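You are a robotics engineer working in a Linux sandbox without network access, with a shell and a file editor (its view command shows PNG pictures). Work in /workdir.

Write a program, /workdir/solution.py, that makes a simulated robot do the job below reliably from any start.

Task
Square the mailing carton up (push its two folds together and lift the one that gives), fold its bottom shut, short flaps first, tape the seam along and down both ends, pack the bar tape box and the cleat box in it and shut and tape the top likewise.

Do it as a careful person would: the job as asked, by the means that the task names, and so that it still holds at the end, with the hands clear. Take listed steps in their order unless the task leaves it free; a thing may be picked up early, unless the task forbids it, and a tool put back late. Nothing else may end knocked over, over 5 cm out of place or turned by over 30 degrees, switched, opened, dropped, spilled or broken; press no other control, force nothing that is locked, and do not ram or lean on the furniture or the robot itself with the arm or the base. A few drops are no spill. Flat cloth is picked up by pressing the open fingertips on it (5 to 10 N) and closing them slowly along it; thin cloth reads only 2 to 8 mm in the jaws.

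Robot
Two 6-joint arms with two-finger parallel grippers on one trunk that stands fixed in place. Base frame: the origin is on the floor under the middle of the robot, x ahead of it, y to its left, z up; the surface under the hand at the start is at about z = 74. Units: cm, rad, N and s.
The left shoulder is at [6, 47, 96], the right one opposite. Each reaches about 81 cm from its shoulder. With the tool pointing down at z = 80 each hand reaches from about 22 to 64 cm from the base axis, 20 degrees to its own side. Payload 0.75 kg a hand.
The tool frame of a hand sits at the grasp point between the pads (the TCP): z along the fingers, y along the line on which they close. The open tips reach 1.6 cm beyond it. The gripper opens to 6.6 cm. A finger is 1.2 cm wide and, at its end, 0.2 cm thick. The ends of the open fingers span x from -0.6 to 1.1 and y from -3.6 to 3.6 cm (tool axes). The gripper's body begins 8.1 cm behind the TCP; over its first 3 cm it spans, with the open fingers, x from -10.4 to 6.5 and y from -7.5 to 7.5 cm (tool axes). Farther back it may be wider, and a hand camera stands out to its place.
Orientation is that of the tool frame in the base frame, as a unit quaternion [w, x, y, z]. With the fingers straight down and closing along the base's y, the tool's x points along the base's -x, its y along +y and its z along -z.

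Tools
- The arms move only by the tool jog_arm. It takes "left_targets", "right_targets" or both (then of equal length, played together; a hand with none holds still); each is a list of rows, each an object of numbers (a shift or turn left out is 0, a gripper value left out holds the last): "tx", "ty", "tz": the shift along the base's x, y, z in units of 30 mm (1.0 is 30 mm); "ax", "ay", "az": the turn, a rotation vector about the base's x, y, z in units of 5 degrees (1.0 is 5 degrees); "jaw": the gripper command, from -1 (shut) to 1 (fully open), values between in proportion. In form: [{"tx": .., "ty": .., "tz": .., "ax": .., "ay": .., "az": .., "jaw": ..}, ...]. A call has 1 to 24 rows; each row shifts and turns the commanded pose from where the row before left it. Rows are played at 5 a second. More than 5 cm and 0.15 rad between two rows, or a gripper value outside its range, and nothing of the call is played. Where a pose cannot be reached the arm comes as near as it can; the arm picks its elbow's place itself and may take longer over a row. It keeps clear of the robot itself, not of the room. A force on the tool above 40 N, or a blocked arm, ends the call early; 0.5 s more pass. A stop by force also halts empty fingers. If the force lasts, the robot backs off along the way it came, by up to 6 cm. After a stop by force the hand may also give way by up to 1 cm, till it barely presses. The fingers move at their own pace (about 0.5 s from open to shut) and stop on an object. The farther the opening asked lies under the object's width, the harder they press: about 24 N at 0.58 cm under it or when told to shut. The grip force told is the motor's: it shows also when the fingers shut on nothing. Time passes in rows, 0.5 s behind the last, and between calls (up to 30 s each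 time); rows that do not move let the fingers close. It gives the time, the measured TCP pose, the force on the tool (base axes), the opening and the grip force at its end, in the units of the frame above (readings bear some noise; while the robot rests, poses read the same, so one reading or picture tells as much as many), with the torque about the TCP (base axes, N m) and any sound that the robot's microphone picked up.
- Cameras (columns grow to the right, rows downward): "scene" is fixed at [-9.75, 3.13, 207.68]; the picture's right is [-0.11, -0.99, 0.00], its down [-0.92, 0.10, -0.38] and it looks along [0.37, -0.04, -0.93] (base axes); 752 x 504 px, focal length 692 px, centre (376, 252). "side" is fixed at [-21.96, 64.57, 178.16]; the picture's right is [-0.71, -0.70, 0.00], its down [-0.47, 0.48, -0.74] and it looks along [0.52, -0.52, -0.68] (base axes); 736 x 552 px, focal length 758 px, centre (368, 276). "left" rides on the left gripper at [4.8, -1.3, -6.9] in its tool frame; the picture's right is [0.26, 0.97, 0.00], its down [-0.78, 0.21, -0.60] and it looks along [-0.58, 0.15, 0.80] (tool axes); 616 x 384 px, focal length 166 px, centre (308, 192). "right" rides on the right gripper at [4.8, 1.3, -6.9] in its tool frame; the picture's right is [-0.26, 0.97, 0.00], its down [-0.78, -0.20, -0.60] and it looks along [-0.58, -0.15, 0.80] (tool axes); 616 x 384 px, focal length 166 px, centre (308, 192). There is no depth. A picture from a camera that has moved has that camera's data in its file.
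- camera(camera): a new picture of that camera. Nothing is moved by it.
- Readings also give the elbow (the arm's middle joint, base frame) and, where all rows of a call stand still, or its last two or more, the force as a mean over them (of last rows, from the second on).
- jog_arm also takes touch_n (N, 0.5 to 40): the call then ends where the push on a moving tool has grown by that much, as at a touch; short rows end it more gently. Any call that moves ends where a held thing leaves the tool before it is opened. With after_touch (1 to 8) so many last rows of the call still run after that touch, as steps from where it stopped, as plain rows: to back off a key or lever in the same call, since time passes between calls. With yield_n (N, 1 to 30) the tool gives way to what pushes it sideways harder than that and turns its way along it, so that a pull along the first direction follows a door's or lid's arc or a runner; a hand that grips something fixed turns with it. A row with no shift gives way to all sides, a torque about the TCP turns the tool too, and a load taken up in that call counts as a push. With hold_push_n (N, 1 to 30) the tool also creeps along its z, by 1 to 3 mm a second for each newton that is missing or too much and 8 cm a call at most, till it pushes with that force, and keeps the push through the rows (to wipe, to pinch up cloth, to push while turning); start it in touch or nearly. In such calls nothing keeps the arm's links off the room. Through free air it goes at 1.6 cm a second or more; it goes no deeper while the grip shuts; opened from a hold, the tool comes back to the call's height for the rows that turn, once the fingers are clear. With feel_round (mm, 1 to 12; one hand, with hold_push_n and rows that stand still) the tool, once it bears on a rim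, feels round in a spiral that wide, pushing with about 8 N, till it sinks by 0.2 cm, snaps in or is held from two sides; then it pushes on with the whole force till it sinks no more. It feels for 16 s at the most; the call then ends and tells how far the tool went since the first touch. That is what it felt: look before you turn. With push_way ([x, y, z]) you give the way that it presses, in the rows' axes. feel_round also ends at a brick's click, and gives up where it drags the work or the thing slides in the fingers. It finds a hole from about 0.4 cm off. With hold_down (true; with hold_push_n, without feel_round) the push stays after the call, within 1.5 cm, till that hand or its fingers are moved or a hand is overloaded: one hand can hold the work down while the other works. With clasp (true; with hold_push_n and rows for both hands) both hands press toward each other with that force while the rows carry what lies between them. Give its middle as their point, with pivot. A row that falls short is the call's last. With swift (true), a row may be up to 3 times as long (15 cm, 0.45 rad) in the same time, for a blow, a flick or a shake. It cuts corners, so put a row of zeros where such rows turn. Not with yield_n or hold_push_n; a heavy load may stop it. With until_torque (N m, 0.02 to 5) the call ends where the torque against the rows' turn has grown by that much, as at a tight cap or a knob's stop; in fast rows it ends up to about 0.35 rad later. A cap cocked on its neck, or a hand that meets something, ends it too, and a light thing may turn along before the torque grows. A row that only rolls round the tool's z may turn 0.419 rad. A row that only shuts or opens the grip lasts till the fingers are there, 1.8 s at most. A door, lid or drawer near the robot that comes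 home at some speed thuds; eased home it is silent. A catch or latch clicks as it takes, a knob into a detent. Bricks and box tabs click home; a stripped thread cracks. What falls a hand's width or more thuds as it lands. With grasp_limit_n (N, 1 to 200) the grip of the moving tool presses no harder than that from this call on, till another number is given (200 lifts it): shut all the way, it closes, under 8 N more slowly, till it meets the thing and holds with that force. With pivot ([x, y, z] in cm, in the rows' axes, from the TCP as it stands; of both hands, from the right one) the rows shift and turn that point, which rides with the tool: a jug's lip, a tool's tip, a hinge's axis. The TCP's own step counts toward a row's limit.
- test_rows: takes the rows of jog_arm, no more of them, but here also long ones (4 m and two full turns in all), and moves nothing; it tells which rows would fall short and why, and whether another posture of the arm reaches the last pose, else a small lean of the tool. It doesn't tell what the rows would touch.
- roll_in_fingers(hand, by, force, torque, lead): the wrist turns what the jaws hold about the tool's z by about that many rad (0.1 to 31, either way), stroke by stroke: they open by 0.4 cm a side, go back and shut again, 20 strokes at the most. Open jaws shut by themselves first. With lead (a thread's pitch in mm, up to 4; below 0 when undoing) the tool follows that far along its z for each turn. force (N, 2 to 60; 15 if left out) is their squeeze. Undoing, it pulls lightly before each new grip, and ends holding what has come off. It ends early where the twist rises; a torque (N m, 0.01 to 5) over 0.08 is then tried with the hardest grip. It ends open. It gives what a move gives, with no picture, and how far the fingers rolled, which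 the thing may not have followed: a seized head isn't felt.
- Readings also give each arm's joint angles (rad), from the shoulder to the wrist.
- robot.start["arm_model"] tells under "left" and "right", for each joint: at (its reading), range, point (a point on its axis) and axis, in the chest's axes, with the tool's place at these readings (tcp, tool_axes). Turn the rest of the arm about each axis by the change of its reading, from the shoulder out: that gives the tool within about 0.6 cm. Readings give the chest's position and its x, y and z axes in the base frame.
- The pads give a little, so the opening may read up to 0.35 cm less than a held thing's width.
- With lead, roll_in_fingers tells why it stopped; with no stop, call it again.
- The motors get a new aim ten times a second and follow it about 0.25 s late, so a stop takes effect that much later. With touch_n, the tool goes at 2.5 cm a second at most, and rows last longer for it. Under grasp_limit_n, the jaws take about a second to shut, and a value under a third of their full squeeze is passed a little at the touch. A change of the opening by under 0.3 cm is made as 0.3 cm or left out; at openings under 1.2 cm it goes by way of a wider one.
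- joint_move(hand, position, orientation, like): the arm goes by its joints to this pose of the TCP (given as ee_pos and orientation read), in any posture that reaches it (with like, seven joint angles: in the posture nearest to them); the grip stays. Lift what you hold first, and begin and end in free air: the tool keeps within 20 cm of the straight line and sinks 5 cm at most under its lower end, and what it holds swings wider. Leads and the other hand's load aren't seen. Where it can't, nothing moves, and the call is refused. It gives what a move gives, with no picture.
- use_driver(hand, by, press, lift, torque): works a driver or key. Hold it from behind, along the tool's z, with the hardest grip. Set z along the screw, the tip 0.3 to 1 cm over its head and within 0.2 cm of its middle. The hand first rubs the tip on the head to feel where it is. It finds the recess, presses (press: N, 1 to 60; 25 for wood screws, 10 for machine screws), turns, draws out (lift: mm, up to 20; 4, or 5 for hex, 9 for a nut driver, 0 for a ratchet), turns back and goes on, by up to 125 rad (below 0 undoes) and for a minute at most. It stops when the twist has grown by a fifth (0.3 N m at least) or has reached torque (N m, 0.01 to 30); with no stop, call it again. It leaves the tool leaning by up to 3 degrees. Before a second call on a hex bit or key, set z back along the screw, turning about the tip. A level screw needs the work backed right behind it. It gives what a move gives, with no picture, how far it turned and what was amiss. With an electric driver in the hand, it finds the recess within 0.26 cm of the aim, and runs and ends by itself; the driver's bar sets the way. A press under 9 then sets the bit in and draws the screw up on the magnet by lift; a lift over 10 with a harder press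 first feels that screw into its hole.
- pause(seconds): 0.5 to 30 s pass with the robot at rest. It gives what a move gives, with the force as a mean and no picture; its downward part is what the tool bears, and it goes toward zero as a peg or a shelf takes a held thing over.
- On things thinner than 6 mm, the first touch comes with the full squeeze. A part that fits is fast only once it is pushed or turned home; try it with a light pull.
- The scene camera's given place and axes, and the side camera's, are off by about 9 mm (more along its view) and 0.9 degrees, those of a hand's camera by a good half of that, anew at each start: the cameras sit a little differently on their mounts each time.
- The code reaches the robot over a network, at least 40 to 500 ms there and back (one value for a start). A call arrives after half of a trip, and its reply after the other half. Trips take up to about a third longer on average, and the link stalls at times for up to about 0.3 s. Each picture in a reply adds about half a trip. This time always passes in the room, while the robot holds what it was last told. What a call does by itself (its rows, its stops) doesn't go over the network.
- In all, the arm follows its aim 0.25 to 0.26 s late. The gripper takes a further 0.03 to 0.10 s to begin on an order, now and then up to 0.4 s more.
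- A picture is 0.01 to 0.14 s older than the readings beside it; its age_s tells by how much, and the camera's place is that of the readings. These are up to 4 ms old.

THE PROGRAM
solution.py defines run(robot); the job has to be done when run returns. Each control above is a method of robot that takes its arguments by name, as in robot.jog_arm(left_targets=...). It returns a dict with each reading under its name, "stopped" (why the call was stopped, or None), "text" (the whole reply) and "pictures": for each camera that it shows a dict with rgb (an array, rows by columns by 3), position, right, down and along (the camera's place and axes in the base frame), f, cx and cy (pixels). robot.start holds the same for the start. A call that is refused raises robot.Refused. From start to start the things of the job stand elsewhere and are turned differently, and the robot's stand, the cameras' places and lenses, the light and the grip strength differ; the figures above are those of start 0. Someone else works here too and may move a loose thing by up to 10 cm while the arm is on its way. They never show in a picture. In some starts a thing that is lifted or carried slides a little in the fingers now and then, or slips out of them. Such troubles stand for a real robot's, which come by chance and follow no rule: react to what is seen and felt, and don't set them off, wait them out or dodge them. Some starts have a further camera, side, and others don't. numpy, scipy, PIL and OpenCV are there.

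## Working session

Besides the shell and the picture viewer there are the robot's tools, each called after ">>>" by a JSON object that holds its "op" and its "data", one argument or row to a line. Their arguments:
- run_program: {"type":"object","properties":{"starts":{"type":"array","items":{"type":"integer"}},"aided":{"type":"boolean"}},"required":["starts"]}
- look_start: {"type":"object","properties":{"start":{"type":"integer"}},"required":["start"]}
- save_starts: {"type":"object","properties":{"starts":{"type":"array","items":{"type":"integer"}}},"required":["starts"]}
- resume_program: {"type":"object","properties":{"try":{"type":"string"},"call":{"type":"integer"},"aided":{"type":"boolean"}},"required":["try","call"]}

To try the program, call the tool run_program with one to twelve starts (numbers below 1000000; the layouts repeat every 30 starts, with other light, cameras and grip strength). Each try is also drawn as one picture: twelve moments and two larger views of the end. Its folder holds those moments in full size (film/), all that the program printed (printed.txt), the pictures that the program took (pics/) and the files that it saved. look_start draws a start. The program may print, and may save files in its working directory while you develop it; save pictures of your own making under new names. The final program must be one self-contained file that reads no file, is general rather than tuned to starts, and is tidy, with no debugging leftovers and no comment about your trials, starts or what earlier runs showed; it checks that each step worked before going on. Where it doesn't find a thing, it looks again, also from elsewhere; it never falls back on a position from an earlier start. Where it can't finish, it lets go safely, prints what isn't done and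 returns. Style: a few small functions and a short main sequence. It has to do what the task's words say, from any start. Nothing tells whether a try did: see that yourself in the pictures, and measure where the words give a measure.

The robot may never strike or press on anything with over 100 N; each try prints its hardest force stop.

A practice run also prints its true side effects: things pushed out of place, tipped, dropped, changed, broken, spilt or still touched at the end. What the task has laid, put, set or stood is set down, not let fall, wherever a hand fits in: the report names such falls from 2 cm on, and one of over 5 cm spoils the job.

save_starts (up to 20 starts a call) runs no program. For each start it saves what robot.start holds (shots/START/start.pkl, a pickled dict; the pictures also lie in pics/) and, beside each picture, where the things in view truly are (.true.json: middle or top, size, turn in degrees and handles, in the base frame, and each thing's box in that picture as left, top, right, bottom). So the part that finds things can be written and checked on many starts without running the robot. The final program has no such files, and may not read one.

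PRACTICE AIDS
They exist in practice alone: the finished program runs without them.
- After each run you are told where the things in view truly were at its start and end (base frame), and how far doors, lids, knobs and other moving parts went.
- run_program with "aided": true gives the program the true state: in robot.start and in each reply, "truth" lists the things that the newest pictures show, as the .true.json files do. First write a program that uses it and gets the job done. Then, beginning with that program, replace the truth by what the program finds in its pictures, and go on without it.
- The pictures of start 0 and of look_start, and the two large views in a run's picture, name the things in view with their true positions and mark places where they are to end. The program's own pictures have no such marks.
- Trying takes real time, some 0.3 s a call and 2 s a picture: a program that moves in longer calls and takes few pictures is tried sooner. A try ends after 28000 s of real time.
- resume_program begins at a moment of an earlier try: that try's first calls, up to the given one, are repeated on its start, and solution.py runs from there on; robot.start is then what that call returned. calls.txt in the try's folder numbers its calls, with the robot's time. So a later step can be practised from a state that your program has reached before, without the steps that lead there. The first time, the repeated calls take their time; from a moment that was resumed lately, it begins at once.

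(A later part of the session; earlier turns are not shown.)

>>> {"op": "resume_program", "data": {
  "try": "123_start23",
  "call": 119,
  "aided": true
}}

```text
start 23: the program ran to its end; ended at 437 s after 102 calls; force stops 0; side effects: none; picture: runs/124_start23/film.png
truly, at the start (base frame, cm): mailing carton middle [39.8, -17.2, 74.2], turned -15.0 degrees; bar tape box middle [52.0, 12.0, 76.5], turned -90.0 degrees; mailing carton inside top [38.7, -21.5, 81.3], turned -15.0 degrees; cleat box middle [38.1, 9.2, 75.5], turned -41.0 degrees; mailing carton left wall middle [36.9, -16.4, 74.8], turned to 2.0 degrees (shut 90.0, open 0.0); mailing carton left bottom flap middle [34.8, -24.4, 74.8], turned to 0.0 degrees (shut 90.0, open 0.0); mailing carton front bottom flap middle [37.6, -25.5, 74.2], turned to 0.0 degrees (shut 90.0, open 0.0); mailing carton left top flap middle [39.0, -8.5, 74.8], turned to 0.0 degrees (shut 90.0, open 0.0); mailing carton front top flap middle [42.1, -8.9, 74.2], turned to 0.0 degrees (shut 90.0, open 0.0); mailing carton back wall middle [53.3, -20.8, 75.1], turned to 178.0 degrees (shut 90.0, open 0.0); mailing carton back bottom flap middle [51.1, -29.2, 75.1], turned to 0.0 degrees (shut 90.0, open 0.0); mailing carton back top flap middle [55.6, -12.5, 75.1], turned to 0.0 degrees (shut 90.0, open 0.0)
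truly, at the end (base frame, cm): mailing carton middle [45.6, -5.0, 74.2], turned -97.0 degrees; bar tape box middle [51.8, 27.7, 76.5], turned -89.0 degrees; mailing carton inside top [41.1, -4.5, 81.3], turned -97.0 degrees; cleat box middle [35.3, 27.9, 75.5], turned -90.0 degrees; mailing carton right bottom flap middle [36.2, -14.0, 81.4], turned to 1.2 degrees (shut 90.0, open 0.0); red tape gun middle [48.0, -53.2, 76.9], turned 17.0 degrees; mailing carton back bottom flap middle [37.0, -3.8, 88.6], turned to -1.0 degrees (shut 90.0, open 0.0); mailing carton right top flap middle [52.6, -16.0, 81.4], turned to -0.0 degrees (shut 90.0, open 0.0); mailing carton back wall middle [45.6, -4.8, 88.5], turned to 89.3 degrees (shut 90.0, open 0.0); mailing carton left bottom flap middle [38.6, 6.2, 81.4], turned to 0.0 degrees (shut 90.0, open 0.0); mailing carton left wall middle [46.8, 5.2, 81.4], turned to 90.7 degrees (shut 90.0, open 0.0); mailing carton back top flap middle [54.2, -5.8, 88.5], turned to 0.1 degrees (shut 90.0, open 0.0)
truly, parts that move: mailing carton left wall turns from 90 (shut) to 0 (open) degrees: 2 at the start, 2 to 135 on the way, 90.7 at the end; mailing carton left bottom flap turns from 90 (shut) to 0 (open) degrees: 0 at the start, -0.1 to 0 on the way, 0 at the end; mailing carton front bottom flap turns from 90 (shut) to 0 (open) degrees: 0 at the start, -1.6 to 0.1 on the way, 0.1 at the end; mailing carton left top flap turns from 90 (shut) to 0 (open) degrees: 0 at the start, 0 to 0.4 on the way, 0.3 at the end; mailing carton front top flap turns from 90 (shut) to 0 (open) degrees: 0 at the start, 0 to 0.2 on the way, 0.1 at the end; mailing carton back wall turns from 90 (shut) to 0 (open) degrees: 178 at the start, 45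 to 178 on the way, 89.3 at the end; mailing carton back bottom flap turns from 90 (shut) to 0 (open) degrees: 0 at the start, -1.3 to 0.5 on the way, -1 at the end; mailing carton back top flap turns from 90 (shut) to 0 (open) degrees: 0 at the start, 0 to 0.1 on the way, 0.1 at the end
```

```bash
cd /workdir && cat runs/124*/log.txt | cut -c1-200 | sed -n '18,62p'
```

```text
      box [44.7, -1.6, 74.2] yaw -97 tilt 0 wall 12.5 b:0,1,-0,-1 t:0,-0,0,0
#175 push_folds:1012 L [46.2 11.3 75.8] d[ 0.1 -0.1  0.4] F[-8.  5.  8.] T[ 0.07 -0.07  0.11] w6.55
      box [44.7, -1.6, 74.2] yaw -97 tilt 0 wall 12.5 b:0,1,-0,-1 t:0,-0,0,0
#177 push_folds:1012 L [46.3 11.2 75.8] d[ 0.2 -0.2  0.7] F[-10.   7.  12.] T[ 0.1  -0.25  0.19] w6.52
      box [44.7, -1.6, 74.2] yaw -97 tilt 0 wall 12.5 b:0,1,-0,-1 t:0,-0,0,0
#180 push_folds:1014 L [46.6 11.2 76.1] d[0.1 0.  0.2] F[-5.  3.  2.] T[ 0.03  0.12 -0.06] w6.59
      box [44.7, -1.6, 74.2] yaw -97 tilt 0 wall 12.5 b:0,1,-0,-1 t:0,-0,0,0
#182 push_folds:1014 L [46.6  3.8 76.4] d[ 0.1 -0.1  0.5] F[-8.  7.  4.] T[-0.04  0.04 -0.12] w6.59
      box [44.6, -6.7, 74.2] yaw -97 tilt 0 wall 12.3 b:0,1,0,-1 t:0,-0,0,0
#184 push_folds:1015 R [ 41.9 -34.2  77. ] d[-0.1 -0.1  0.1] F[ 2. -0.  3.] T[-0.04  0.06 -0.04] w6.59
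      box [44.6, -6.7, 74.2] yaw -97 tilt 0 wall 12.3 b:0,1,0,-1 t:0,-0,0,0
#186 push_folds:1015 R [ 42.2 -31.2  77. ] d[-0.1 -0.1  0.1] F[-6. -2.  2.] T[ 0.06 -0.11  0.06] w6.59
      box [44.6, -6.7, 74.2] yaw -97 tilt 0 wall 12.3 b:0,1,0,-1 t:0,?,0,0
#188 push_folds:1017 L [46.7  3.6 76.4] d[ 0.2 -0.3  0.8] F[-7. 12.  8.] T[ 0.18 -0.01 -0.13] w6.59 R [ 42.3 -31.1  77. ] d[-0.   0.   0.1] F[-2. -6.  3.] T[ 0.03  0.19 -0.06] w6.59
      box [44.7, -6.8, 74.2] yaw -97 tilt 0 wall 12.3 b:0,1,0,-1 t:0,?,0,0
#190 push_folds:1017 L [46.7  3.6 76.4] d[ 0.2 -0.3  0.8] F[-7. 11.  7.] T[ 0.17 -0.04 -0.08] w6.59 R [ 42.4 -30.8  78.3] d[ 0.  -0.5 -0.1] F[-2. -8. -3.] T[ 0.07 -0.23  0.03] w6.59
      box [44.7, -6.9, 74.2] yaw -97 tilt 0 wall 17.9 b:0,1,0,-1 t:0,?,0,0
#192 push_folds:1017 L [46.8  3.6 76.4] d[ 0.3 -0.2  0.8] F[-6. 12.  8.] T[ 0.11 -0.03 -0.04] w6.59 R [ 42.6 -29.9  80.6] d[ 0.1 -0.8 -0.2] F[ -3. -10.  -3.] T[0.12 0.12 0.29] w6.59
      box [44.8, -6.9, 74.2] yaw -97 tilt 0 wall 28.1 b:0,1,0,-1 t:0,?,0,0
#194 push_folds:1017 L [46.9  3.7 76.4] d[ 0.4 -0.1  0.8] F[-5. 12.  8.] T[ 0.12  0.07 -0.01] w6.59 R [ 42.9 -28.3  83. ] d[ 0.2 -1.   0.1] F[ -4. -12.   0.] T[0.19 0.12 0.37] w6.59
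      box [44.9, -6.8, 74.2] yaw -97 tilt 0 wall 39.8 b:0,1,0,-1 t:0,?,0,0
#196 push_folds:1017 L [47.2  4.  76.5] d[0.7 0.1 0.9] F[-0.  9.  9.] T[ 0.08 -0.11 -0.19] w6.59 R [ 43.4 -26.2  85.2] d[ 0.4 -0.9  0.4] F[ -6. -13.   4.] T[0.25 0.23 0.41] w6.59
      box [45.2, -6.8, 74.2] yaw -97 tilt 0 wall 52.5 b:0,1,0,-1 t:0,-0,0,0
#198 push_folds:1017 L [47.3  4.4 76.4] d[0.8 0.4 0.9] F[-1.  9.  9.] T[ 0.12  0.19 -0.3 ] w6.59 R [ 43.8 -23.5  87. ] d[ 0.5 -0.5  0.8] F[-10. -14.  14.] T[0.28 0.1  0.31] w6.59
      box [45.2, -6.8, 74.2] yaw -97 tilt 0 wall 65.5 b:0,1,0,-1 t:0,-0,0,0
#200 push_folds:1017 L [46.6  3.7 75.9] d[ 0.1 -0.4  0.5] F[1. 2. 2.] T[ 0.13 -0.04  0.18] w6.59 R [ 43.4 -20.   86.8] d[-0.2  0.6 -0.1] F[-8. -6.  2.] T[ 0.11 -0.07 -0.02] w6.59
      box [44.7, -8.1, 74.2] yaw -97 tilt 0 wall 88.1 b:0,1,0,-1 t:0,-0,0,0
#202 push_folds:1017 L [46.2  3.6 76.5] d[-0.4 -0.7  0.3] F[0. 2. 2.] T[ 0.19 -0.02  0.14] w6.59 R [ 43.6 -17.4  87. ] d[-0.2  0.6 -0.2] F[-7. -8.  1.] T[ 0.08 -0.01 -0.02] w6.59
      box [44.6, -8.9, 74.3] yaw -97 tilt 1 wall 102.2 b:0,1,0,-1 t:0,-0,0,0
#204 push_folds:1017 L [46.1  3.9 77.4] d[-0.5 -0.8  0.3] F[-1.  1.  3.] T[0.19 0.01 0.15] w6.59 R [ 43.9 -15.   86.7] d[-0.2  0.6 -0.3] F[ -8. -10.   1.] T[ 0.1  -0.03  0.01] w6.59
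      box [44.5, -9.6, 74.6] yaw -96 tilt 2 wall 115.2 b:0,1,0,-1 t:0,-0,0,0
#206 push_folds:1017 L [46.3  4.6 77.6] d[-0.4 -0.7  0.1] F[ 2. -1.  0.] T[0.21 0.03 0.16] w6.59 R [ 44.2 -12.8  85.8] d[-0.2  0.6 -0.3] F[ -9. -11.   2.] T[-0.12 -0.03  0.  ] w6.59
      box [44.9, -9.6, 74.2] yaw -97 tilt 0 wall 125.6 b:0,1,0,-1 t:0,-0,0,0
#208 push_folds:1017 L [46.3  5.3 77.3] d[-0.4 -0.6 -0.1] F[ 6. -3. -7.] T[0.14 0.1  0.32] w6.59 R [ 44.4 -11.2  84.6] d[-0.3  0.6 -0.1] F[ -8. -11.   3.] T[-0.16 -0.09 -0.05] w6.59
      box [44.8, -9.4, 74.3] yaw -96 tilt 1 wall 135.0 b:0,1,0,-1 t:0,-0,0,0
#210 push_folds:1017 L [46.6  6.3 77.1] d[-0.2 -0.3 -0.4] F[ 8. -1. -9.] T[-0.15 -0.01  0.19] w6.59 R [ 44.6 -10.4  83. ] d[-0.1  0.3  0. ] F[ 0. -2.  6.] T[-0.24  0.06  0.04] w6.59
      box [45.3, -5.5, 75.5] yaw -96 tilt 8 wall 135.0 b:0,1,0,-1 t:0,-0,0,0
#213 push_folds:1019 L [46.9  7.3 77.4] d[-0.  -0.  -0.3] F[ 8. -6. -8.] T[0.07 0.04 0.18] w6.59 R [ 44.4 -15.7  86.9] d[ 0.2 -0.3 -0.8] F[ 3.  4. -3.] T[ 0.13 -0.04 -0.11] w6.59
      box [45.5, -4.7, 75.6] yaw -96 tilt 8 wall 102.0 b:0,1,0,-1 t:0,-0,0,0
#215 push_folds:1019 L [47.3 10.2 78.7] d[ 0.  -0.1  0. ] F[ 7. -5. -7.] T[0.06 0.04 0.2 ] w6.59 R [ 43.8 -20.9  90.8] d[ 0.2 -0.  -0.4] F[9. 7. 0.] T[-0.06  0.   -0.02] w6.59
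      box [45.6, -5.0, 74.2] yaw -97 tilt 0 wall 90.7 b:0,1,0,-1 t:0,-0,0,0
#217 push_folds:1019 L [47.5 11.  81.7] d[ 0.1 -0.3 -0. ] F[ 6. -5. -8.] T[ 0.03 -0.13  0.13] w6.59 R [ 43.5 -22.8  94.8] d[ 0.2  0.  -0.5] F[-0.  1. -4.] T[ 0.08 -0.05 -0.1 ] w6.59
      box [45.6, -5.0, 74.2] yaw -97 tilt 0 wall 90.7 b:0,1,0,-1 t:0,-0,0,0
   221 lying q1.24 (46.0,-5.0,-96.9) e(0.4,-0.0,0.1) a92/91
end 221 real 143
```

```bash
cd /workdir && dev/prep tries=4
```

```text
(no output)
```

>>> {"op": "run_program", "data": {
  "starts": [26,27,28,29,8,11],
  "aided": true
}}

```text
start 26: the program ran to its end; ended at 963 s after 427 calls; force stops 0; side effects: none; picture: runs/125_start26/film.png
truly, at the start (base frame, cm): mailing carton middle [40.7, -19.4, 74.2], turned -84.0 degrees; bar tape box middle [52.0, 12.0, 76.5], turned -90.0 degrees; mailing carton inside top [36.2, -19.8, 81.3], turned -84.0 degrees; cleat box middle [37.4, 12.2, 75.5], turned -111.0 degrees; mailing carton back bottom flap middle [33.5, -34.2, 75.1], turned to 0.0 degrees (shut 90.0, open 0.0); mailing carton back wall middle [42.1, -33.3, 75.1], turned to 178.0 degrees (shut 90.0, open 0.0); mailing carton front bottom flap middle [32.1, -20.3, 74.2], turned to 0.0 degrees (shut 90.0, open 0.0); mailing carton left bottom flap middle [32.2, -17.2, 74.8], turned to 0.0 degrees (shut 90.0, open 0.0); mailing carton back top flap middle [50.7, -32.5, 75.1], turned to 0.0 degrees (shut 90.0, open 0.0); mailing carton left wall middle [40.4, -16.4, 74.8], turned to 2.0 degrees (shut 90.0, open 0.0); mailing carton front top flap middle [49.3, -18.5, 74.2], turned to 0.0 degrees (shut 90.0, open 0.0); mailing carton left top flap middle [48.6, -15.6, 74.8], turned to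 0.0 degrees (shut 90.0, open 0.0); red tape gun middle [46.0, -53.0, 76.9], turned 10.0 degrees
truly, at the end (base frame, cm): mailing carton middle [37.6, -25.0, 79.2], turned 177.0 degrees; bar tape box middle [36.8, -17.0, 77.0], turned 87.0 degrees; mailing carton inside top [37.9, -17.9, 74.8], turned 177.0 degrees; cleat box middle [41.9, -16.5, 76.2], turned 87.0 degrees; mailing carton front top flap middle [37.7, -21.5, 84.3], turned to 90.3 degrees (shut 90.0, open 0.0); mailing carton right top flap middle [31.0, -17.4, 83.8], turned to 91.2 degrees (shut 90.0, open 0.0); mailing carton left top flap middle [44.2, -18.3, 83.9], turned to 90.5 degrees (shut 90.0, open 0.0); mailing carton back top flap middle [37.5, -14.2, 84.3], turned to 90.4 degrees (shut 90.0, open 0.0); mailing carton right wall middle [27.4, -17.4, 79.2], turned to 87.8 degrees (shut 90.0, open 0.0); red tape gun middle [46.3, -53.2, 76.9], turned 10.0 degrees; mailing carton front bottom flap middle [37.7, -21.5, 74.2], turned to 90.0 degrees (shut 90.0, open 0.0); mailing carton right bottom flap middle [31.0, -17.4, 74.5], turned to 89.7 degrees (shut 90.0, open 0.0); mailing carton left wall middle [47.8, -18.3, 79.2], turned to 87.8 degrees (shut 90.0, open 0.0); mailing carton left bottom flap middle [44.2, -18.3, 74.5], turned to 89.7 degrees (shut 90.0, open 0.0); mailing carton back wall middle [37.7, -10.7, 79.2], turned to 92.2 degrees (shut 90.0, open 0.0); mailing carton back bottom flap middle [37.5, -14.2, 74.2], turned to 90.0 degrees (shut 90.0, open 0.0)
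truly, parts that move: mailing carton back bottom flap turns from 90 (shut) to 0 (open) degrees: 0 at the start, -1.5 to 90.4 on the way, 90 at the end; mailing carton back wall turns from 90 (shut) to 0 (open) degrees: 178 at the start, 45 to 178 on the way, 92.2 at the end; mailing carton front bottom flap turns from 90 (shut) to 0 (open) degrees: 0 at the start, -2.4 to 90.6 on the way, 90 at the end; mailing carton left bottom flap turns from 90 (shut) to 0 (open) degrees: 0 at the start, 0 to 153.7 on the way, 89.7 at the end; mailing carton back top flap turns from 90 (shut) to 0 (open) degrees: 0 at the start, -1.8 to 90.4 on the way, 90.4 at the end; mailing carton left wall turns from 90 (shut) to 0 (open) degrees: 2 at the start, 2 to 135 on the way, 87.8 at the end; mailing carton front top flap turns from 90 (shut) to 0 (open) degrees: 0 at the start, -6.9 to 90.5 on the way, 90.3 at the end; mailing carton left top flap turns from 90 (shut) to 0 (open) degrees: 0 at the start, 0 to 149.5 on the way, 90.5 at the end

start 27: the program ran to its end; ended at 1028 s after 427 calls; force stops 0; side effects: none; picture: runs/125_start27/film.png
truly, at the start (base frame, cm): mailing carton middle [43.6, -12.6, 74.2], turned -71.0 degrees; bar tape box middle [52.0, 7.0, 76.5], turned -90.0 degrees; mailing carton inside top [39.3, -14.1, 81.3], turned -71.0 degrees; cleat box middle [39.2, 6.4, 75.5], turned 109.0 degrees; mailing carton back bottom flap middle [39.9, -28.6, 75.1], turned to 0.0 degrees (shut 90.0, open 0.0); mailing carton back wall middle [48.1, -25.9, 75.1], turned to 178.0 degrees (shut 90.0, open 0.0); mailing carton back top flap middle [56.2, -23.1, 75.1], turned to 0.0 degrees (shut 90.0, open 0.0); mailing carton front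 bottom flap middle [35.4, -15.4, 74.2], turned to 0.0 degrees (shut 90.0, open 0.0); mailing carton left bottom flap middle [34.8, -12.4, 74.8], turned to 0.0 degrees (shut 90.0, open 0.0); mailing carton left wall middle [42.6, -9.8, 74.8], turned to 2.0 degrees (shut 90.0, open 0.0); mailing carton front top flap middle [51.7, -9.8, 74.2], turned to 0.0 degrees (shut 90.0, open 0.0); mailing carton left top flap middle [50.4, -7.1, 74.8], turned to 0.0 degrees (shut 90.0, open 0.0); red tape gun middle [47.9, -57.0, 76.9], turned 19.0 degrees; carton leaflet middle [72.6, -2.4, 87.3], turned -83.0 degrees; derailleur leaflet middle [78.9, -48.0, 87.3], turned -90.0 degrees
truly, at the end (base frame, cm): mailing carton middle [38.2, -25.2, 79.2], turned 176.0 degrees; bar tape box middle [37.8, -17.8, 77.0], turned 85.0 degrees; mailing carton inside top [38.7, -18.0, 74.8], turned 176.0 degrees; cleat box middle [43.3, -16.8, 76.2], turned -95.0 degrees; mailing carton front top flap middle [38.5, -21.6, 84.3], turned to 90.3 degrees (shut 90.0, open 0.0); mailing carton right top flap middle [31.9, -17.5, 83.8], turned to 92.1 degrees (shut 90.0, open 0.0); mailing carton left top flap middle [45.1, -18.5, 83.9], turned to 90.9 degrees (shut 90.0, open 0.0); mailing carton right wall middle [28.3, -17.3, 79.2], turned to 88.0 degrees (shut 90.0, open 0.0); mailing carton back top flap middle [38.5, -14.4, 84.3], turned to 90.4 degrees (shut 90.0, open 0.0); mailing carton front bottom flap middle [38.5, -21.6, 74.2], turned to 90.0 degrees (shut 90.0, open 0.0); mailing carton right bottom flap middle [31.9, -17.5, 74.5], turned to 89.7 degrees (shut 90.0, open 0.0); red tape gun middle [48.2, -56.9, 76.9], turned 20.0 degrees; mailing carton left wall middle [48.6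, -18.7, 79.2], turned to 88.0 degrees (shut 90.0, open 0.0); mailing carton left bottom flap middle [45.1, -18.5, 74.5], turned to 89.7 degrees (shut 90.0, open 0.0); mailing carton back wall middle [38.7, -10.8, 79.2], turned to 92.0 degrees (shut 90.0, open 0.0); mailing carton back bottom flap middle [38.5, -14.4, 74.2], turned to 90.0 degrees (shut 90.0, open 0.0)
truly, parts that move: mailing carton back bottom flap turns from 90 (shut) to 0 (open) degrees: 0 at the start, -1.6 to 90.5 on the way, 90 at the end; mailing carton back wall turns from 90 (shut) to 0 (open) degrees: 178 at the start, 45 to 178 on the way, 92 at the end; mailing carton back top flap turns from 90 (shut) to 0 (open) degrees: 0 at the start, -1.6 to 90.4 on the way, 90.4 at the end; mailing carton front bottom flap turns from 90 (shut) to 0 (open) degrees: 0 at the start, -1.8 to 90.6 on the way, 90 at the end; mailing carton left bottom flap turns from 90 (shut) to 0 (open) degrees: 0 at the start, 0 to 153.8 on the way, 89.7 at the end; mailing carton left wall turns from 90 (shut) to 0 (open) degrees: 2 at the start, 2 to 135 on the way, 88 at the end; mailing carton front top flap turns from 90 (shut) to 0 (open) degrees: 0 at the start, -6.6 to 90.5 on the way, 90.3 at the end; mailing carton left top flap turns from 90 (shut) to 0 (open) degrees: 0 at the start, 0 to 149.5 on the way, 90.9 at the end

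start 28: the program ran to its end; ended at 1036 s after 437 calls; force stops 0; side effects: none; picture: runs/125_start28/film.png
truly, at the start (base frame, cm): mailing carton middle [46.0, -20.7, 74.2], turned -82.0 degrees; bar tape box middle [52.0, 12.0, 76.5], turned -90.0 degrees; mailing carton inside top [41.6, -21.2, 81.3], turned -82.0 degrees; cleat box middle [38.6, 17.2, 75.5], turned -127.0 degrees; mailing carton left bottom flap middle [37.4, -18.8, 74.8], turned to 0.0 degrees (shut 90.0, open 0.0); mailing carton front bottom flap middle [37.4, -21.8, 74.2], turned to 0.0 degrees (shut 90.0, open 0.0); mailing carton back bottom flap middle [39.3, -35.7, 75.1], turned to 0.0 degrees (shut 90.0, open 0.0); mailing carton left wall middle [45.6, -17.7, 74.8], turned to 2.0 degrees (shut 90.0, open 0.0); mailing carton back wall middle [47.9, -34.5, 75.1], turned to 178.0 degrees (shut 90.0, open 0.0); mailing carton left top flap middle [53.8, -16.6, 74.8], turned to 0.0 degrees (shut 90.0, open 0.0); mailing carton front top flap middle [54.6, -19.5, 74.2], turned to 0.0 degrees (shut 90.0, open 0.0); mailing carton back top flap middle [56.4, -33.4, 75.1], turned to 0.0 degrees (shut 90.0, open 0.0); red tape gun middle [48.7, -53.0, 76.9], turned 13.0 degrees; carton leaflet middle [73.0, 12.5, 87.3], turned -99.0 degrees
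truly, at the end (base frame, cm): mailing carton middle [37.9, -25.3, 79.2], turned 176.0 degrees; bar tape box middle [37.7, -17.3, 77.0], turned 84.0 degrees; mailing carton inside top [38.4, -18.2, 74.8], turned 176.0 degrees; cleat box middle [42.8, -16.7, 76.2], turned 84.0 degrees; mailing carton front top flap middle [38.1, -21.8, 84.3], turned to 90.3 degrees (shut 90.0, open 0.0); mailing carton right top flap middle [31.5, -17.6, 83.8], turned to 92.0 degrees (shut 90.0, open 0.0); mailing carton left top flap middle [44.7, -18.7, 83.9], turned to 90.7 degrees (shut 90.0, open 0.0); mailing carton back top flap middle [38.1, -14.5, 84.3], turned to 90.4 degrees (shut 90.0, open 0.0); mailing carton right wall middle [27.9, -17.5, 79.2], turned to 87.9 degrees (shut 90.0, open 0.0); mailing carton front bottom flap middle [38.1, -21.8, 74.2], turned to 90.0 degrees (shut 90.0, open 0.0); red tape gun middle [49.1, -53.4, 76.9], turned 12.0 degrees; mailing carton right bottom flap middle [31.5, -17.6, 74.5], turned to 89.7 degrees (shut 90.0, open 0.0); mailing carton left wall middle [48.3, -18.8, 79.2], turned to 87.9 degrees (shut 90.0, open 0.0); mailing carton left bottom flap middle [44.7, -18.7, 74.5], turned to 89.7 degrees (shut 90.0, open 0.0); mailing carton back wall middle [38.3, -11.0, 79.2], turned to 92.1 degrees (shut 90.0, open 0.0); mailing carton back bottom flap middle [38.1, -14.5, 74.2], turned to 90.0 degrees (shut 90.0, open 0.0)
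truly, parts that move: mailing carton left bottom flap turns from 90 (shut) to 0 (open) degrees: 0 at the start, 0 to 152.9 on the way, 89.7 at the end; mailing carton front bottom flap turns from 90 (shut) to 0 (open) degrees: 0 at the start, -1.9 to 90.7 on the way, 90 at the end; mailing carton back bottom flap turns from 90 (shut) to 0 (open) degrees: 0 at the start, -1.4 to 90.5 on the way, 90 at the end; mailing carton left wall turns from 90 (shut) to 0 (open) degrees: 2 at the start, 2 to 135 on the way, 87.9 at the end; mailing carton back wall turns from 90 (shut) to 0 (open) degrees: 178 at the start, 45 to 178 on the way, 92.1 at the end; mailing carton left top flap turns from 90 (shut) to 0 (open) degrees: 0 at the start, 0 to 149.6 on the way, 90.7 at the end; mailing carton front top flap turns from 90 (shut) to 0 (open) degrees: 0 at the start, -6.1 to 90.5 on the way, 90.3 at the end; mailing carton back top flap turns from 90 (shut) to 0 (open) degrees: 0 at the start, -2.3 to 90.4 on the way, 90.4 at the end

start 29: the program ran to its end; ended at 97 s after 48 calls; force stops 0; side effects: none; picture: runs/125_start29/film.png
truly, at the start (base frame, cm): bar tape box middle [57.0, 7.0, 76.5], turned -90.0 degrees; mailing carton inside top [44.1, -15.0, 81.3], turned -119.0 degrees; cleat box middle [43.8, 6.9, 75.5], turned 33.0 degrees; mailing carton back wall middle [41.3, -29.4, 75.1], turned to 178.0 degrees (shut 90.0, open 0.0); mailing carton back bottom flap middle [33.7, -25.2, 75.1], turned to 0.0 degrees (shut 90.0, open 0.0); mailing carton back top flap middle [48.8, -33.6, 75.1], turned to 0.0 degrees (shut 90.0, open 0.0); mailing carton front bottom flap middle [40.4, -13.0, 74.2], turned to 0.0 degrees (shut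 90.0, open 0.0); mailing carton left wall middle [49.5, -14.5, 74.8], turned to 2.0 degrees (shut 90.0, open 0.0); mailing carton front top flap middle [55.6, -21.3, 74.2], turned to 0.0 degrees (shut 90.0, open 0.0); mailing carton left bottom flap middle [42.2, -10.5, 74.8], turned to 0.0 degrees (shut 90.0, open 0.0); mailing carton left top flap middle [56.7, -18.5, 74.8], turned to 0.0 degrees (shut 90.0, open 0.0); red tape gun middle [54.5, -51.8, 76.9], turned 1.0 degrees
truly, at the end (base frame, cm): bar tape box middle [57.0, 7.0, 76.5], turned -90.0 degrees; mailing carton inside top [44.1, -15.0, 81.3], turned -119.0 degrees; cleat box middle [43.8, 6.9, 75.5], turned 33.0 degrees; mailing carton right bottom flap middle [32.6, -28.0, 74.4], turned to -0.0 degrees (shut 90.0, open 0.0); mailing carton back bottom flap middle [33.7, -25.2, 75.1], turned to 0.0 degrees (shut 90.0, open 0.0); mailing carton back wall middle [41.3, -29.4, 75.1], turned to 178.0 degrees (shut 90.0, open 0.0); mailing carton back top flap middle [48.8, -33.6, 75.1], turned to 0.0 degrees (shut 90.0, open 0.0); red tape gun middle [54.5, -51.8, 76.9], turned 1.0 degrees; mailing carton front bottom flap middle [40.4, -13.0, 74.2], turned to 0.0 degrees (shut 90.0, open 0.0); mailing carton left bottom flap middle [42.2, -10.5, 74.8], turned to 0.0 degrees (shut 90.0, open 0.0); mailing carton left wall middle [49.5, -14.5, 74.8], turned to 2.0 degrees (shut 90.0, open 0.0); mailing carton front top flap middle [55.6, -21.3, 74.2], turned to 0.0 degrees (shut 90.0, open 0.0); mailing carton left top flap middle [56.7, -18.5, 74.8], turned to 0.0 degrees (shut 90.0, open 0.0)
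truly, parts that move: mailing carton back wall turns from 90 (shut) to 0 (open) degrees: 178 at the start, 178 to 178 on the way, 178 at the end; mailing carton back bottom flap turns from 90 (shut) to 0 (open) degrees: 0 at the start, 0 to 0 on the way, 0 at the end; mailing carton back top flap turns from 90 (shut) to 0 (open) degrees: 0 at the start, 0 to 0 on the way, 0 at the end; mailing carton front bottom flap turns from 90 (shut) to 0 (open) degrees: 0 at the start, 0 to 0 on the way, 0 at the end; mailing carton left wall turns from 90 (shut) to 0 (open) degrees: 2 at the start, 2 to 2 on the way, 2 at the end; mailing carton front top flap turns from 90 (shut) to 0 (open) degrees: 0 at the start, 0 to 0 on the way, 0 at the end; mailing carton left bottom flap turns from 90 (shut) to 0 (open) degrees: 0 at the start, 0 to 0 on the way, 0 at the end; mailing carton left top flap turns from 90 (shut) to 0 (open) degrees: 0 at the start, 0 to 0 on the way, 0 at the end

start 8: the program ran to its end; ended at 969 s after 408 calls; force stops 0; side effects: none; picture: runs/125_start8/film.png
truly, at the start (base frame, cm): mailing carton middle [36.6, -8.4, 74.2], turned -95.0 degrees; bar tape box middle [47.0, 7.0, 76.5], turned -90.0 degrees; mailing carton inside top [32.2, -8.0, 81.3], turned -95.0 degrees; cleat box middle [33.6, 10.9, 75.5], turned 91.0 degrees; mailing carton back bottom flap middle [26.8, -21.5, 75.1], turned to 0.0 degrees (shut 90.0, open 0.0); mailing carton back wall middle [35.4, -22.3, 75.1], turned to 178.0 degrees (shut 90.0, open 0.0); mailing carton front bottom flap middle [28.0, -7.6, 74.2], turned to 0.0 degrees (shut 90.0, open 0.0); mailing carton left bottom flap middle [28.7, -4.6, 74.8], turned to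 0.0 degrees (shut 90.0, open 0.0); mailing carton left wall middle [36.9, -5.4, 74.8], turned to 2.0 degrees (shut 90.0, open 0.0); mailing carton back top flap middle [44.0, -23.1, 75.1], turned to 0.0 degrees (shut 90.0, open 0.0); mailing carton front top flap middle [45.2, -9.2, 74.2], turned to 0.0 degrees (shut 90.0, open 0.0); mailing carton left top flap middle [45.1, -6.1, 74.8], turned to 0.0 degrees (shut 90.0, open 0.0)
truly, at the end (base frame, cm): mailing carton middle [38.5, -25.1, 79.2], turned 173.0 degrees; bar tape box middle [38.5, -17.1, 77.0], turned 83.0 degrees; mailing carton inside top [39.4, -17.9, 74.8], turned 173.0 degrees; cleat box middle [43.7, -16.3, 76.2], turned -96.0 degrees; mailing carton front top flap middle [38.9, -21.5, 84.3], turned to 90.3 degrees (shut 90.0, open 0.0); mailing carton right top flap middle [32.6, -17.0, 83.7], turned to 92.7 degrees (shut 90.0, open 0.0); mailing carton left top flap middle [45.7, -18.8, 83.9], turned to 91.0 degrees (shut 90.0, open 0.0); mailing carton back top flap middle [39.3, -14.3, 84.3], turned to 90.4 degrees (shut 90.0, open 0.0); mailing carton right wall middle [29.0, -16.6, 79.2], turned to 87.8 degrees (shut 90.0, open 0.0); red tape gun middle [43.5, -58.4, 76.9], turned 22.0 degrees; mailing carton front bottom flap middle [38.9, -21.5, 74.2], turned to 90.0 degrees (shut 90.0, open 0.0); mailing carton right bottom flap middle [32.6, -17.0, 74.5], turned to 89.7 degrees (shut 90.0, open 0.0); mailing carton left wall middle [49.2, -19.1, 79.2], turned to 87.8 degrees (shut 90.0, open 0.0); mailing carton left bottom flap middle [45.7, -18.8, 74.5], turned to 89.7 degrees (shut 90.0, open 0.0); mailing carton back wall middle [39.8, -10.7, 79.2], turned to 92.2 degrees (shut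 90.0, open 0.0); mailing carton back bottom flap middle [39.3, -14.3, 74.2], turned to 90.0 degrees (shut 90.0, open 0.0)
truly, parts that move: mailing carton back bottom flap turns from 90 (shut) to 0 (open) degrees: 0 at the start, -1.5 to 90.5 on the way, 90 at the end; mailing carton back wall turns from 90 (shut) to 0 (open) degrees: 178 at the start, 45 to 178 on the way, 92.2 at the end; mailing carton front bottom flap turns from 90 (shut) to 0 (open) degrees: 0 at the start, -2 to 90.7 on the way, 90 at the end; mailing carton left bottom flap turns from 90 (shut) to 0 (open) degrees: 0 at the start, 0 to 155.8 on the way, 89.7 at the end; mailing carton left wall turns from 90 (shut) to 0 (open) degrees: 2 at the start, 2 to 135 on the way, 87.8 at the end; mailing carton back top flap turns from 90 (shut) to 0 (open) degrees: 0 at the start, -2.1 to 90.4 on the way, 90.4 at the end; mailing carton front top flap turns from 90 (shut) to 0 (open) degrees: 0 at the start, -7 to 90.6 on the way, 90.3 at the end; mailing carton left top flap turns from 90 (shut) to 0 (open) degrees: 0 at the start, 0 to 149.6 on the way, 91 at the end

start 11: the program ran to its end; ended at 1016 s after 431 calls; force stops 0; side effects: none; picture: runs/125_start11/film.png
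truly, at the start (base frame, cm): mailing carton middle [55.3, -20.6, 74.2], turned -108.0 degrees; bar tape box middle [57.0, 7.0, 76.5], turned -90.0 degrees; mailing carton inside top [51.0, -19.3, 81.3], turned -108.0 degrees; cleat box middle [45.2, 4.6, 75.5], turned -107.0 degrees; mailing carton back bottom flap middle [42.7, -31.3, 75.1], turned to 0.0 degrees (shut 90.0, open 0.0); mailing carton back wall middle [51.0, -33.9, 75.1], turned to 178.0 degrees (shut 90.0, open 0.0); mailing carton back top flap middle [59.2, -36.6, 75.1], turned to 0.0 degrees (shut 90.0, open 0.0); mailing carton left bottom flap middle [48.3, -15.2, 74.8], turned to 0.0 degrees (shut 90.0, open 0.0); mailing carton front bottom flap middle [47.0, -18.0, 74.2], turned to 0.0 degrees (shut 90.0, open 0.0); red tape gun middle [49.0, -57.9, 76.9], turned 10.0 degrees; mailing carton left wall middle [56.2, -17.8, 74.8], turned to 2.0 degrees (shut 90.0, open 0.0); mailing carton front top flap middle [63.5, -23.3, 74.2], turned to 0.0 degrees (shut 90.0, open 0.0); mailing carton left top flap middle [64.0, -20.3, 74.8], turned to 0.0 degrees (shut 90.0, open 0.0)
truly, at the end (base frame, cm): mailing carton middle [38.4, -24.5, 79.2], turned 172.0 degrees; bar tape box middle [38.4, -16.9, 77.0], turned 82.0 degrees; mailing carton inside top [39.4, -17.4, 74.8], turned 172.0 degrees; cleat box middle [43.8, -16.4, 76.2], turned 80.0 degrees; mailing carton front top flap middle [38.9, -20.9, 84.3], turned to 90.3 degrees (shut 90.0, open 0.0); mailing carton right top flap middle [32.6, -16.2, 83.9], turned to 90.9 degrees (shut 90.0, open 0.0); mailing carton left top flap middle [45.7, -18.4, 83.9], turned to 90.4 degrees (shut 90.0, open 0.0); mailing carton back top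 flap middle [39.4, -13.7, 84.3], turned to 90.4 degrees (shut 90.0, open 0.0); mailing carton right wall middle [29.1, -15.9, 79.2], turned to 87.7 degrees (shut 90.0, open 0.0); mailing carton front bottom flap middle [38.9, -20.9, 74.2], turned to 90.0 degrees (shut 90.0, open 0.0); mailing carton left wall middle [49.2, -18.8, 79.2], turned to 87.7 degrees (shut 90.0, open 0.0); mailing carton right bottom flap middle [32.6, -16.2, 74.5], turned to 89.7 degrees (shut 90.0, open 0.0); red tape gun middle [48.8, -58.1, 76.9], turned 9.0 degrees; mailing carton left bottom flap middle [45.7, -18.4, 74.5], turned to 89.7 degrees (shut 90.0, open 0.0); mailing carton back wall middle [39.9, -10.2, 79.2], turned to 92.3 degrees (shut 90.0, open 0.0); mailing carton back bottom flap middle [39.4, -13.7, 74.2], turned to 90.0 degrees (shut 90.0, open 0.0)
truly, parts that move: mailing carton back bottom flap turns from 90 (shut) to 0 (open) degrees: 0 at the start, -1.5 to 90.4 on the way, 90 at the end; mailing carton back wall turns from 90 (shut) to 0 (open) degrees: 178 at the start, 45 to 178 on the way, 92.3 at the end; mailing carton back top flap turns from 90 (shut) to 0 (open) degrees: 0 at the start, -1.6 to 90.4 on the way, 90.4 at the end; mailing carton left bottom flap turns from 90 (shut) to 0 (open) degrees: 0 at the start, 0 to 156.3 on the way, 89.7 at the end; mailing carton front bottom flap turns from 90 (shut) to 0 (open) degrees: 0 at the start, -2.1 to 90.6 on the way, 90 at the end; mailing carton left wall turns from 90 (shut) to 0 (open) degrees: 2 at the start, 2 to 135 on the way, 87.7 at the end; mailing carton front top flap turns from 90 (shut) to 0 (open) degrees: 0 at the start, -6.7 to 90.4 on the way, 90.3 at the end; mailing carton left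 top flap turns from 90 (shut) to 0 (open) degrees: 0 at the start, 0 to 149.7 on the way, 90.4 at the end
```

```bash
cd /workdir && dev/sum 125; dev/tp 125
```

```text
##### 125_start11
survey@0: fl(52.8,-27.6,-108.3) | cal 0.85,0.83,0.78,0.77,0.79,0.92,0.86,0.94,0.63,0.61,0.74 | 31 thing r tap q0.51 (48.0,-58.4,9.2) e(-1.0,-0.5,-0.8)
clear@34:
square@61: | 62 ly q1.29 (54.8,-21.0,-108.7) a-8/2 fl(52.6,-27.7,-108.6) fl(39.3,-4.4,-107.9) fl(39.2,-3.7,-92.3) fl(45.7,-9.3,-93.1) | 114 ly q1.11 (47.4,-2.5,-96.8) a5/11 | 132 ly q1.17 (49.9,-1.7,-97.0) a78/86 e(-0.2,1.6,-1.0)
stand@132: | 133 ly q1.17 (50.0,-1.7,-97.0) a78/86 e(-0.1,1.6,-1.0) w78 0,1,0,0
short1@144: w78 0,1,0,0 w79 0,1,-1,0 w89 91,93,-2,-2 cov-0.28,-0.28
tape1@165: w89 91,93,-2,-2 w87 91,92,-1,-1 w88 96,92,90,90 | 199 held_gun q0.77 (0.8,0.1,0.8,34.7) e(-0.7,-1.2,-0.2) | 217 held_gun q0.71 (1.0,0.1,1.1,34.5) e(-0.6,-1.3,-0.2) | 226 held_gun q0.75 (1.0,0.1,1.2,34.4) e(0.2,-1.2,-0.1) w88 91,92,90,90 tp0.58 tp0.63 tp0.48
gun1@261:
over@262: w88 91,92,90,90 tp0.57 | 274 standing q0.64 (38.7,-7.8,178.6) e(-1.1,-0.0,-0.4) w88 ?,92,90,? | 275 taped False 0.00,0.02,0.02,0.00,0.00
cleat@275: w88 0,-0,1,0 w88 -0,-0,-1,?
bar@303: w88 -0,-0,-1,?
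short2@321: w88 -0,-0,-1,? w88 88,90,-1,? cov-0.24,-0.24
tape2@332: w88 88,90,-1,? w88 87,90,-1,-0 w88 91,91,90,90 | 366 held_gun q0.78 (0.8,0.1,0.8,35.6) e(-0.5,-1.2,-0.2) | 386 held_gun q0.72 (0.8,0.2,0.8,35.1) e(-0.4,-1.3,-0.2) | 388 under_gun q0.46 (38.1,-17.5,171.0) e(-1.0,-0.1,-1.0) w88 91,91,90,90 | 395 held_gun q0.75 (0.8,0.1,0.9,34.8) e(0.2,-1.0,-0.1) w88 90,91,90,90 tp0.56 tp0.61 tp0.49
gun2@430: | end 431 real 1176
##### 125_start26
survey@0: fl(40.6,-26.2,-84.0) | cal 0.82,0.82,0.87,0.74,0.75,0.71,0.50,0.93,0.80,0.69,0.80
clear@34: | TROUBLE 40 [('clear_table', 915), ('take_box', 895), ('require', 43)] | clear: the cleat box is not in the hand
square@78: | 79 ly q1.02 (40.8,-19.2,-84.8) a1/2 fl(41.5,-26.2,-84.8) fl(44.9,-9.5,-85.2) | 122 ly q1.04 (45.5,-2.8,-88.2) a4/12 | 141 ly q1.12 (46.6,-2.3,-87.1) a83/87 e(0.0,1.2,-1.1)
stand@141: | 142 ly q1.12 (46.6,-2.3,-87.1) a83/87 e(0.0,1.2,-1.1) w86 0,1,0,0
short1@153: w86 0,1,0,0 w88 90,91,-2,-2 cov-0.26,-0.30
tape1@164: w88 90,91,-2,-2 w87 90,91,-1,-1 w88 94,92,90,90 b25 b27 b27 w88 91,92,90,90 tp0.60 tp0.59 tp0.35
gun1@261:
over@262: w88 91,92,90,90 tp0.60 w88 ?,91,90,? | 275 taped False 0.04,0.04,0.01,0.03,0.00
cleat@275: w88 0,-0,1,0 w88 0,-0,0,?
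bar@303: w88 0,-0,0,?
short2@321: w88 0,-0,0,? w88 88,88,-0,? cov-0.22,-0.29
tape2@332: w88 88,88,-0,? w88 87,88,-1,-0 w88 93,91,90,90 b27 b27 b28 w88 90,91,90,90 tp0.58 tp0.61 tp0.38
gun2@426: | end 427 real 1105
##### 125_start27
survey@0: | 2 flat q1.09 (47.3,-19.6,-70.9) e(1.4,-0.3,0.1) | cal 0.80,0.84,0.82,0.63,0.72,0.71,0.89,0.81,0.88,0.70,0.82
clear@34: | 51 thing l bar q0.67 (52.1,9.9,-90.0) e(-0.2,-2.0,0.0)
square@69: | 70 ly q1.08 (43.8,-12.4,-71.2) a-7/2 fl(46.1,-19.0,-71.4) fl(38.6,-4.2,-69.9) fl(39.1,-4.2,-90.0) fl(45.0,-9.4,-90.7) | 122 ly q0.97 (46.2,-2.6,-93.1) a7/12 | 140 ly q0.95 (48.1,-4.6,-92.7) a89/89
stand@140: | 141 ly q1.01 (48.1,-4.5,-92.4) a89/89 w87 0,1,0,0
short1@152: w87 0,1,0,0 w88 89,89,-2,-0 cov-0.26,-0.37
tape1@163: w88 89,89,-2,-0 w87 89,89,-1,-0 w88 96,93,91,90 b28 b26 b27 w88 91,93,90,90 tp0.33 tp0.66 tp0.51
gun1@260:
over@261: w88 91,93,90,90 tp0.34 w88 ?,91,90,? | 274 taped False 0.06,0.01,0.04,0.00,0.01
cleat@274: w88 0,-0,1,-0 w88 -0,-0,0,?
bar@302: w88 -0,-0,0,?
short2@320: w88 -0,-0,0,? w88 88,90,0,? cov-0.25,-0.31
tape2@331: w88 88,90,0,? w88 88,89,-1,-1 w88 94,92,90,90 b28 b27 b27 w88 91,92,90,90 tp0.39 tp0.53 tp0.49
gun2@426: | end 427 real 1193
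##### 125_start28
survey@0: fl(46.5,-26.9,-82.6) | cal 0.82,0.88,0.76,0.82,0.80,0.68,0.83,0.88,0.81,0.69,0.68
clear@34:
square@61: | 62 ly q1.38 (46.2,-20.1,-81.9) a-4/2 fl(47.1,-27.1,-81.8) fl(38.9,-4.1,-81.3) fl(39.2,-4.1,-90.9) fl(44.6,-9.6,-92.2) | 114 ly q1.38 (46.2,-3.2,-95.5) a9/12 | 132 ly q1.36 (47.8,-4.5,-95.0) a89/88
stand@132: | 133 ly q1.35 (47.8,-4.5,-95.0) a89/88 w86 1,1,0,-0
short1@144: w86 1,1,0,-0 w89 89,91,-2,-0 cov-0.29,-0.33
tape1@155: w89 89,91,-2,-0 w87 89,91,-1,-0 w88 98,93,91,90 b26 b27 b27 w88 91,93,90,90 tp0.54 tp0.62 tp0.50
gun1@252:
over@253: w88 91,93,90,90 tp0.55 w88 ?,92,90,? | 266 taped False 0.00,0.00,0.00,0.00,-0.06
cleat@266: w88 0,-0,1,0 w88 -0,-0,0,?
bar@294: w88 -0,-0,0,? | 299 thing l bar q0.67 (50.9,27.8,-90.8) e(0.7,1.0,0.2) | TROUBLE 301 [('<lambda>', 1361), ('pack_box', 1340), ('take_box', 895), ('require', 43)] | bar: the bar tape box is not in the hand w88 -0,-0,0,?
short2@330: w88 -0,-0,0,? | 340 standing q1.24 (40.6,-0.1,90.1) e(-0.0,1.0,0.1) w88 87,89,-1,? cov-0.24,-0.28
tape2@341: w88 87,89,-1,? w88 87,89,-1,-0 w88 94,92,90,90 b30 b28 b29 w88 91,92,90,90 tp0.56 tp0.63 tp0.48
gun2@436: | end 437 real 1191
##### 125_start29
survey@0: flTypeError("'NoneType' flTypeError("'NoneType' | TROUBLE 4 [('survey', 856), ('see', 806), ('flat', 680), ('<genexpr>', 680)] | survey: a place is not in the picture flTypeError("'NoneType' flTypeError("'NoneType' | TROUBLE 16 [('survey', 856), ('see', 806), ('flat', 680), ('<genexpr>', 680)] | survey: a place is not in the picture flTypeError("'NoneType' flTypeError("'NoneType' | TROUBLE 28 [('survey', 856), ('see', 806), ('flat', 680), ('<genexpr>', 680)] | survey: a place is not in the picture flTypeError("'NoneType' flTypeError("'NoneType' | TROUBLE 40 [('survey', 856), ('see', 806), ('flat',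 680), ('<genexpr>', 680)] | survey: a place is not in the picture | GIVE UP | end 48 real 86
##### 125_start8
survey@0: fl(36.9,-14.9,-96.1) | cal 0.87,0.84,0.92,0.81,0.91,0.93,0.93,0.91,0.76,0.73,0.74
clear@34:
square@61: | 62 ly q1.12 (36.5,-8.1,-95.3) a-1/2 fl(35.9,-15.1,-95.4) fl(44.5,-8.9,-95.1) | 102 ly q1.05 (46.4,-2.4,-98.3) a7/12 | 121 ly q0.88 (47.9,-4.0,-95.8) a88/87
stand@121: | 122 ly q0.88 (47.9,-4.0,-95.7) a88/87 w87 0,1,0,-1
short1@133: w87 0,1,0,-1 w88 91,93,-2,-1 cov-0.33,-0.32
tape1@144: w88 91,93,-2,-1 w87 91,93,-1,-1 w88 98,93,91,90 b29 b28 b30 w88 92,93,90,90 tp0.45 tp0.44 tp0.44
gun1@240:
over@241: w88 92,93,90,90 tp0.45 w88 ?,92,90,? | 254 taped False 0.00,0.00,0.00,0.00,0.00
cleat@254: w88 0,-0,1,-0 w88 -0,0,0,?
bar@282: w88 -0,0,0,?
short2@300: w88 -0,0,0,? w88 88,90,0,? cov-0.26,-0.31
tape2@311: w88 88,90,0,? w88 88,90,-1,-0 w88 97,93,91,90 b30 b29 b29 w88 91,93,90,90 tp0.47 tp0.36 tp0.36
gun2@407: | end 408 real 1100
/workdir/runs/125_start29 16
```

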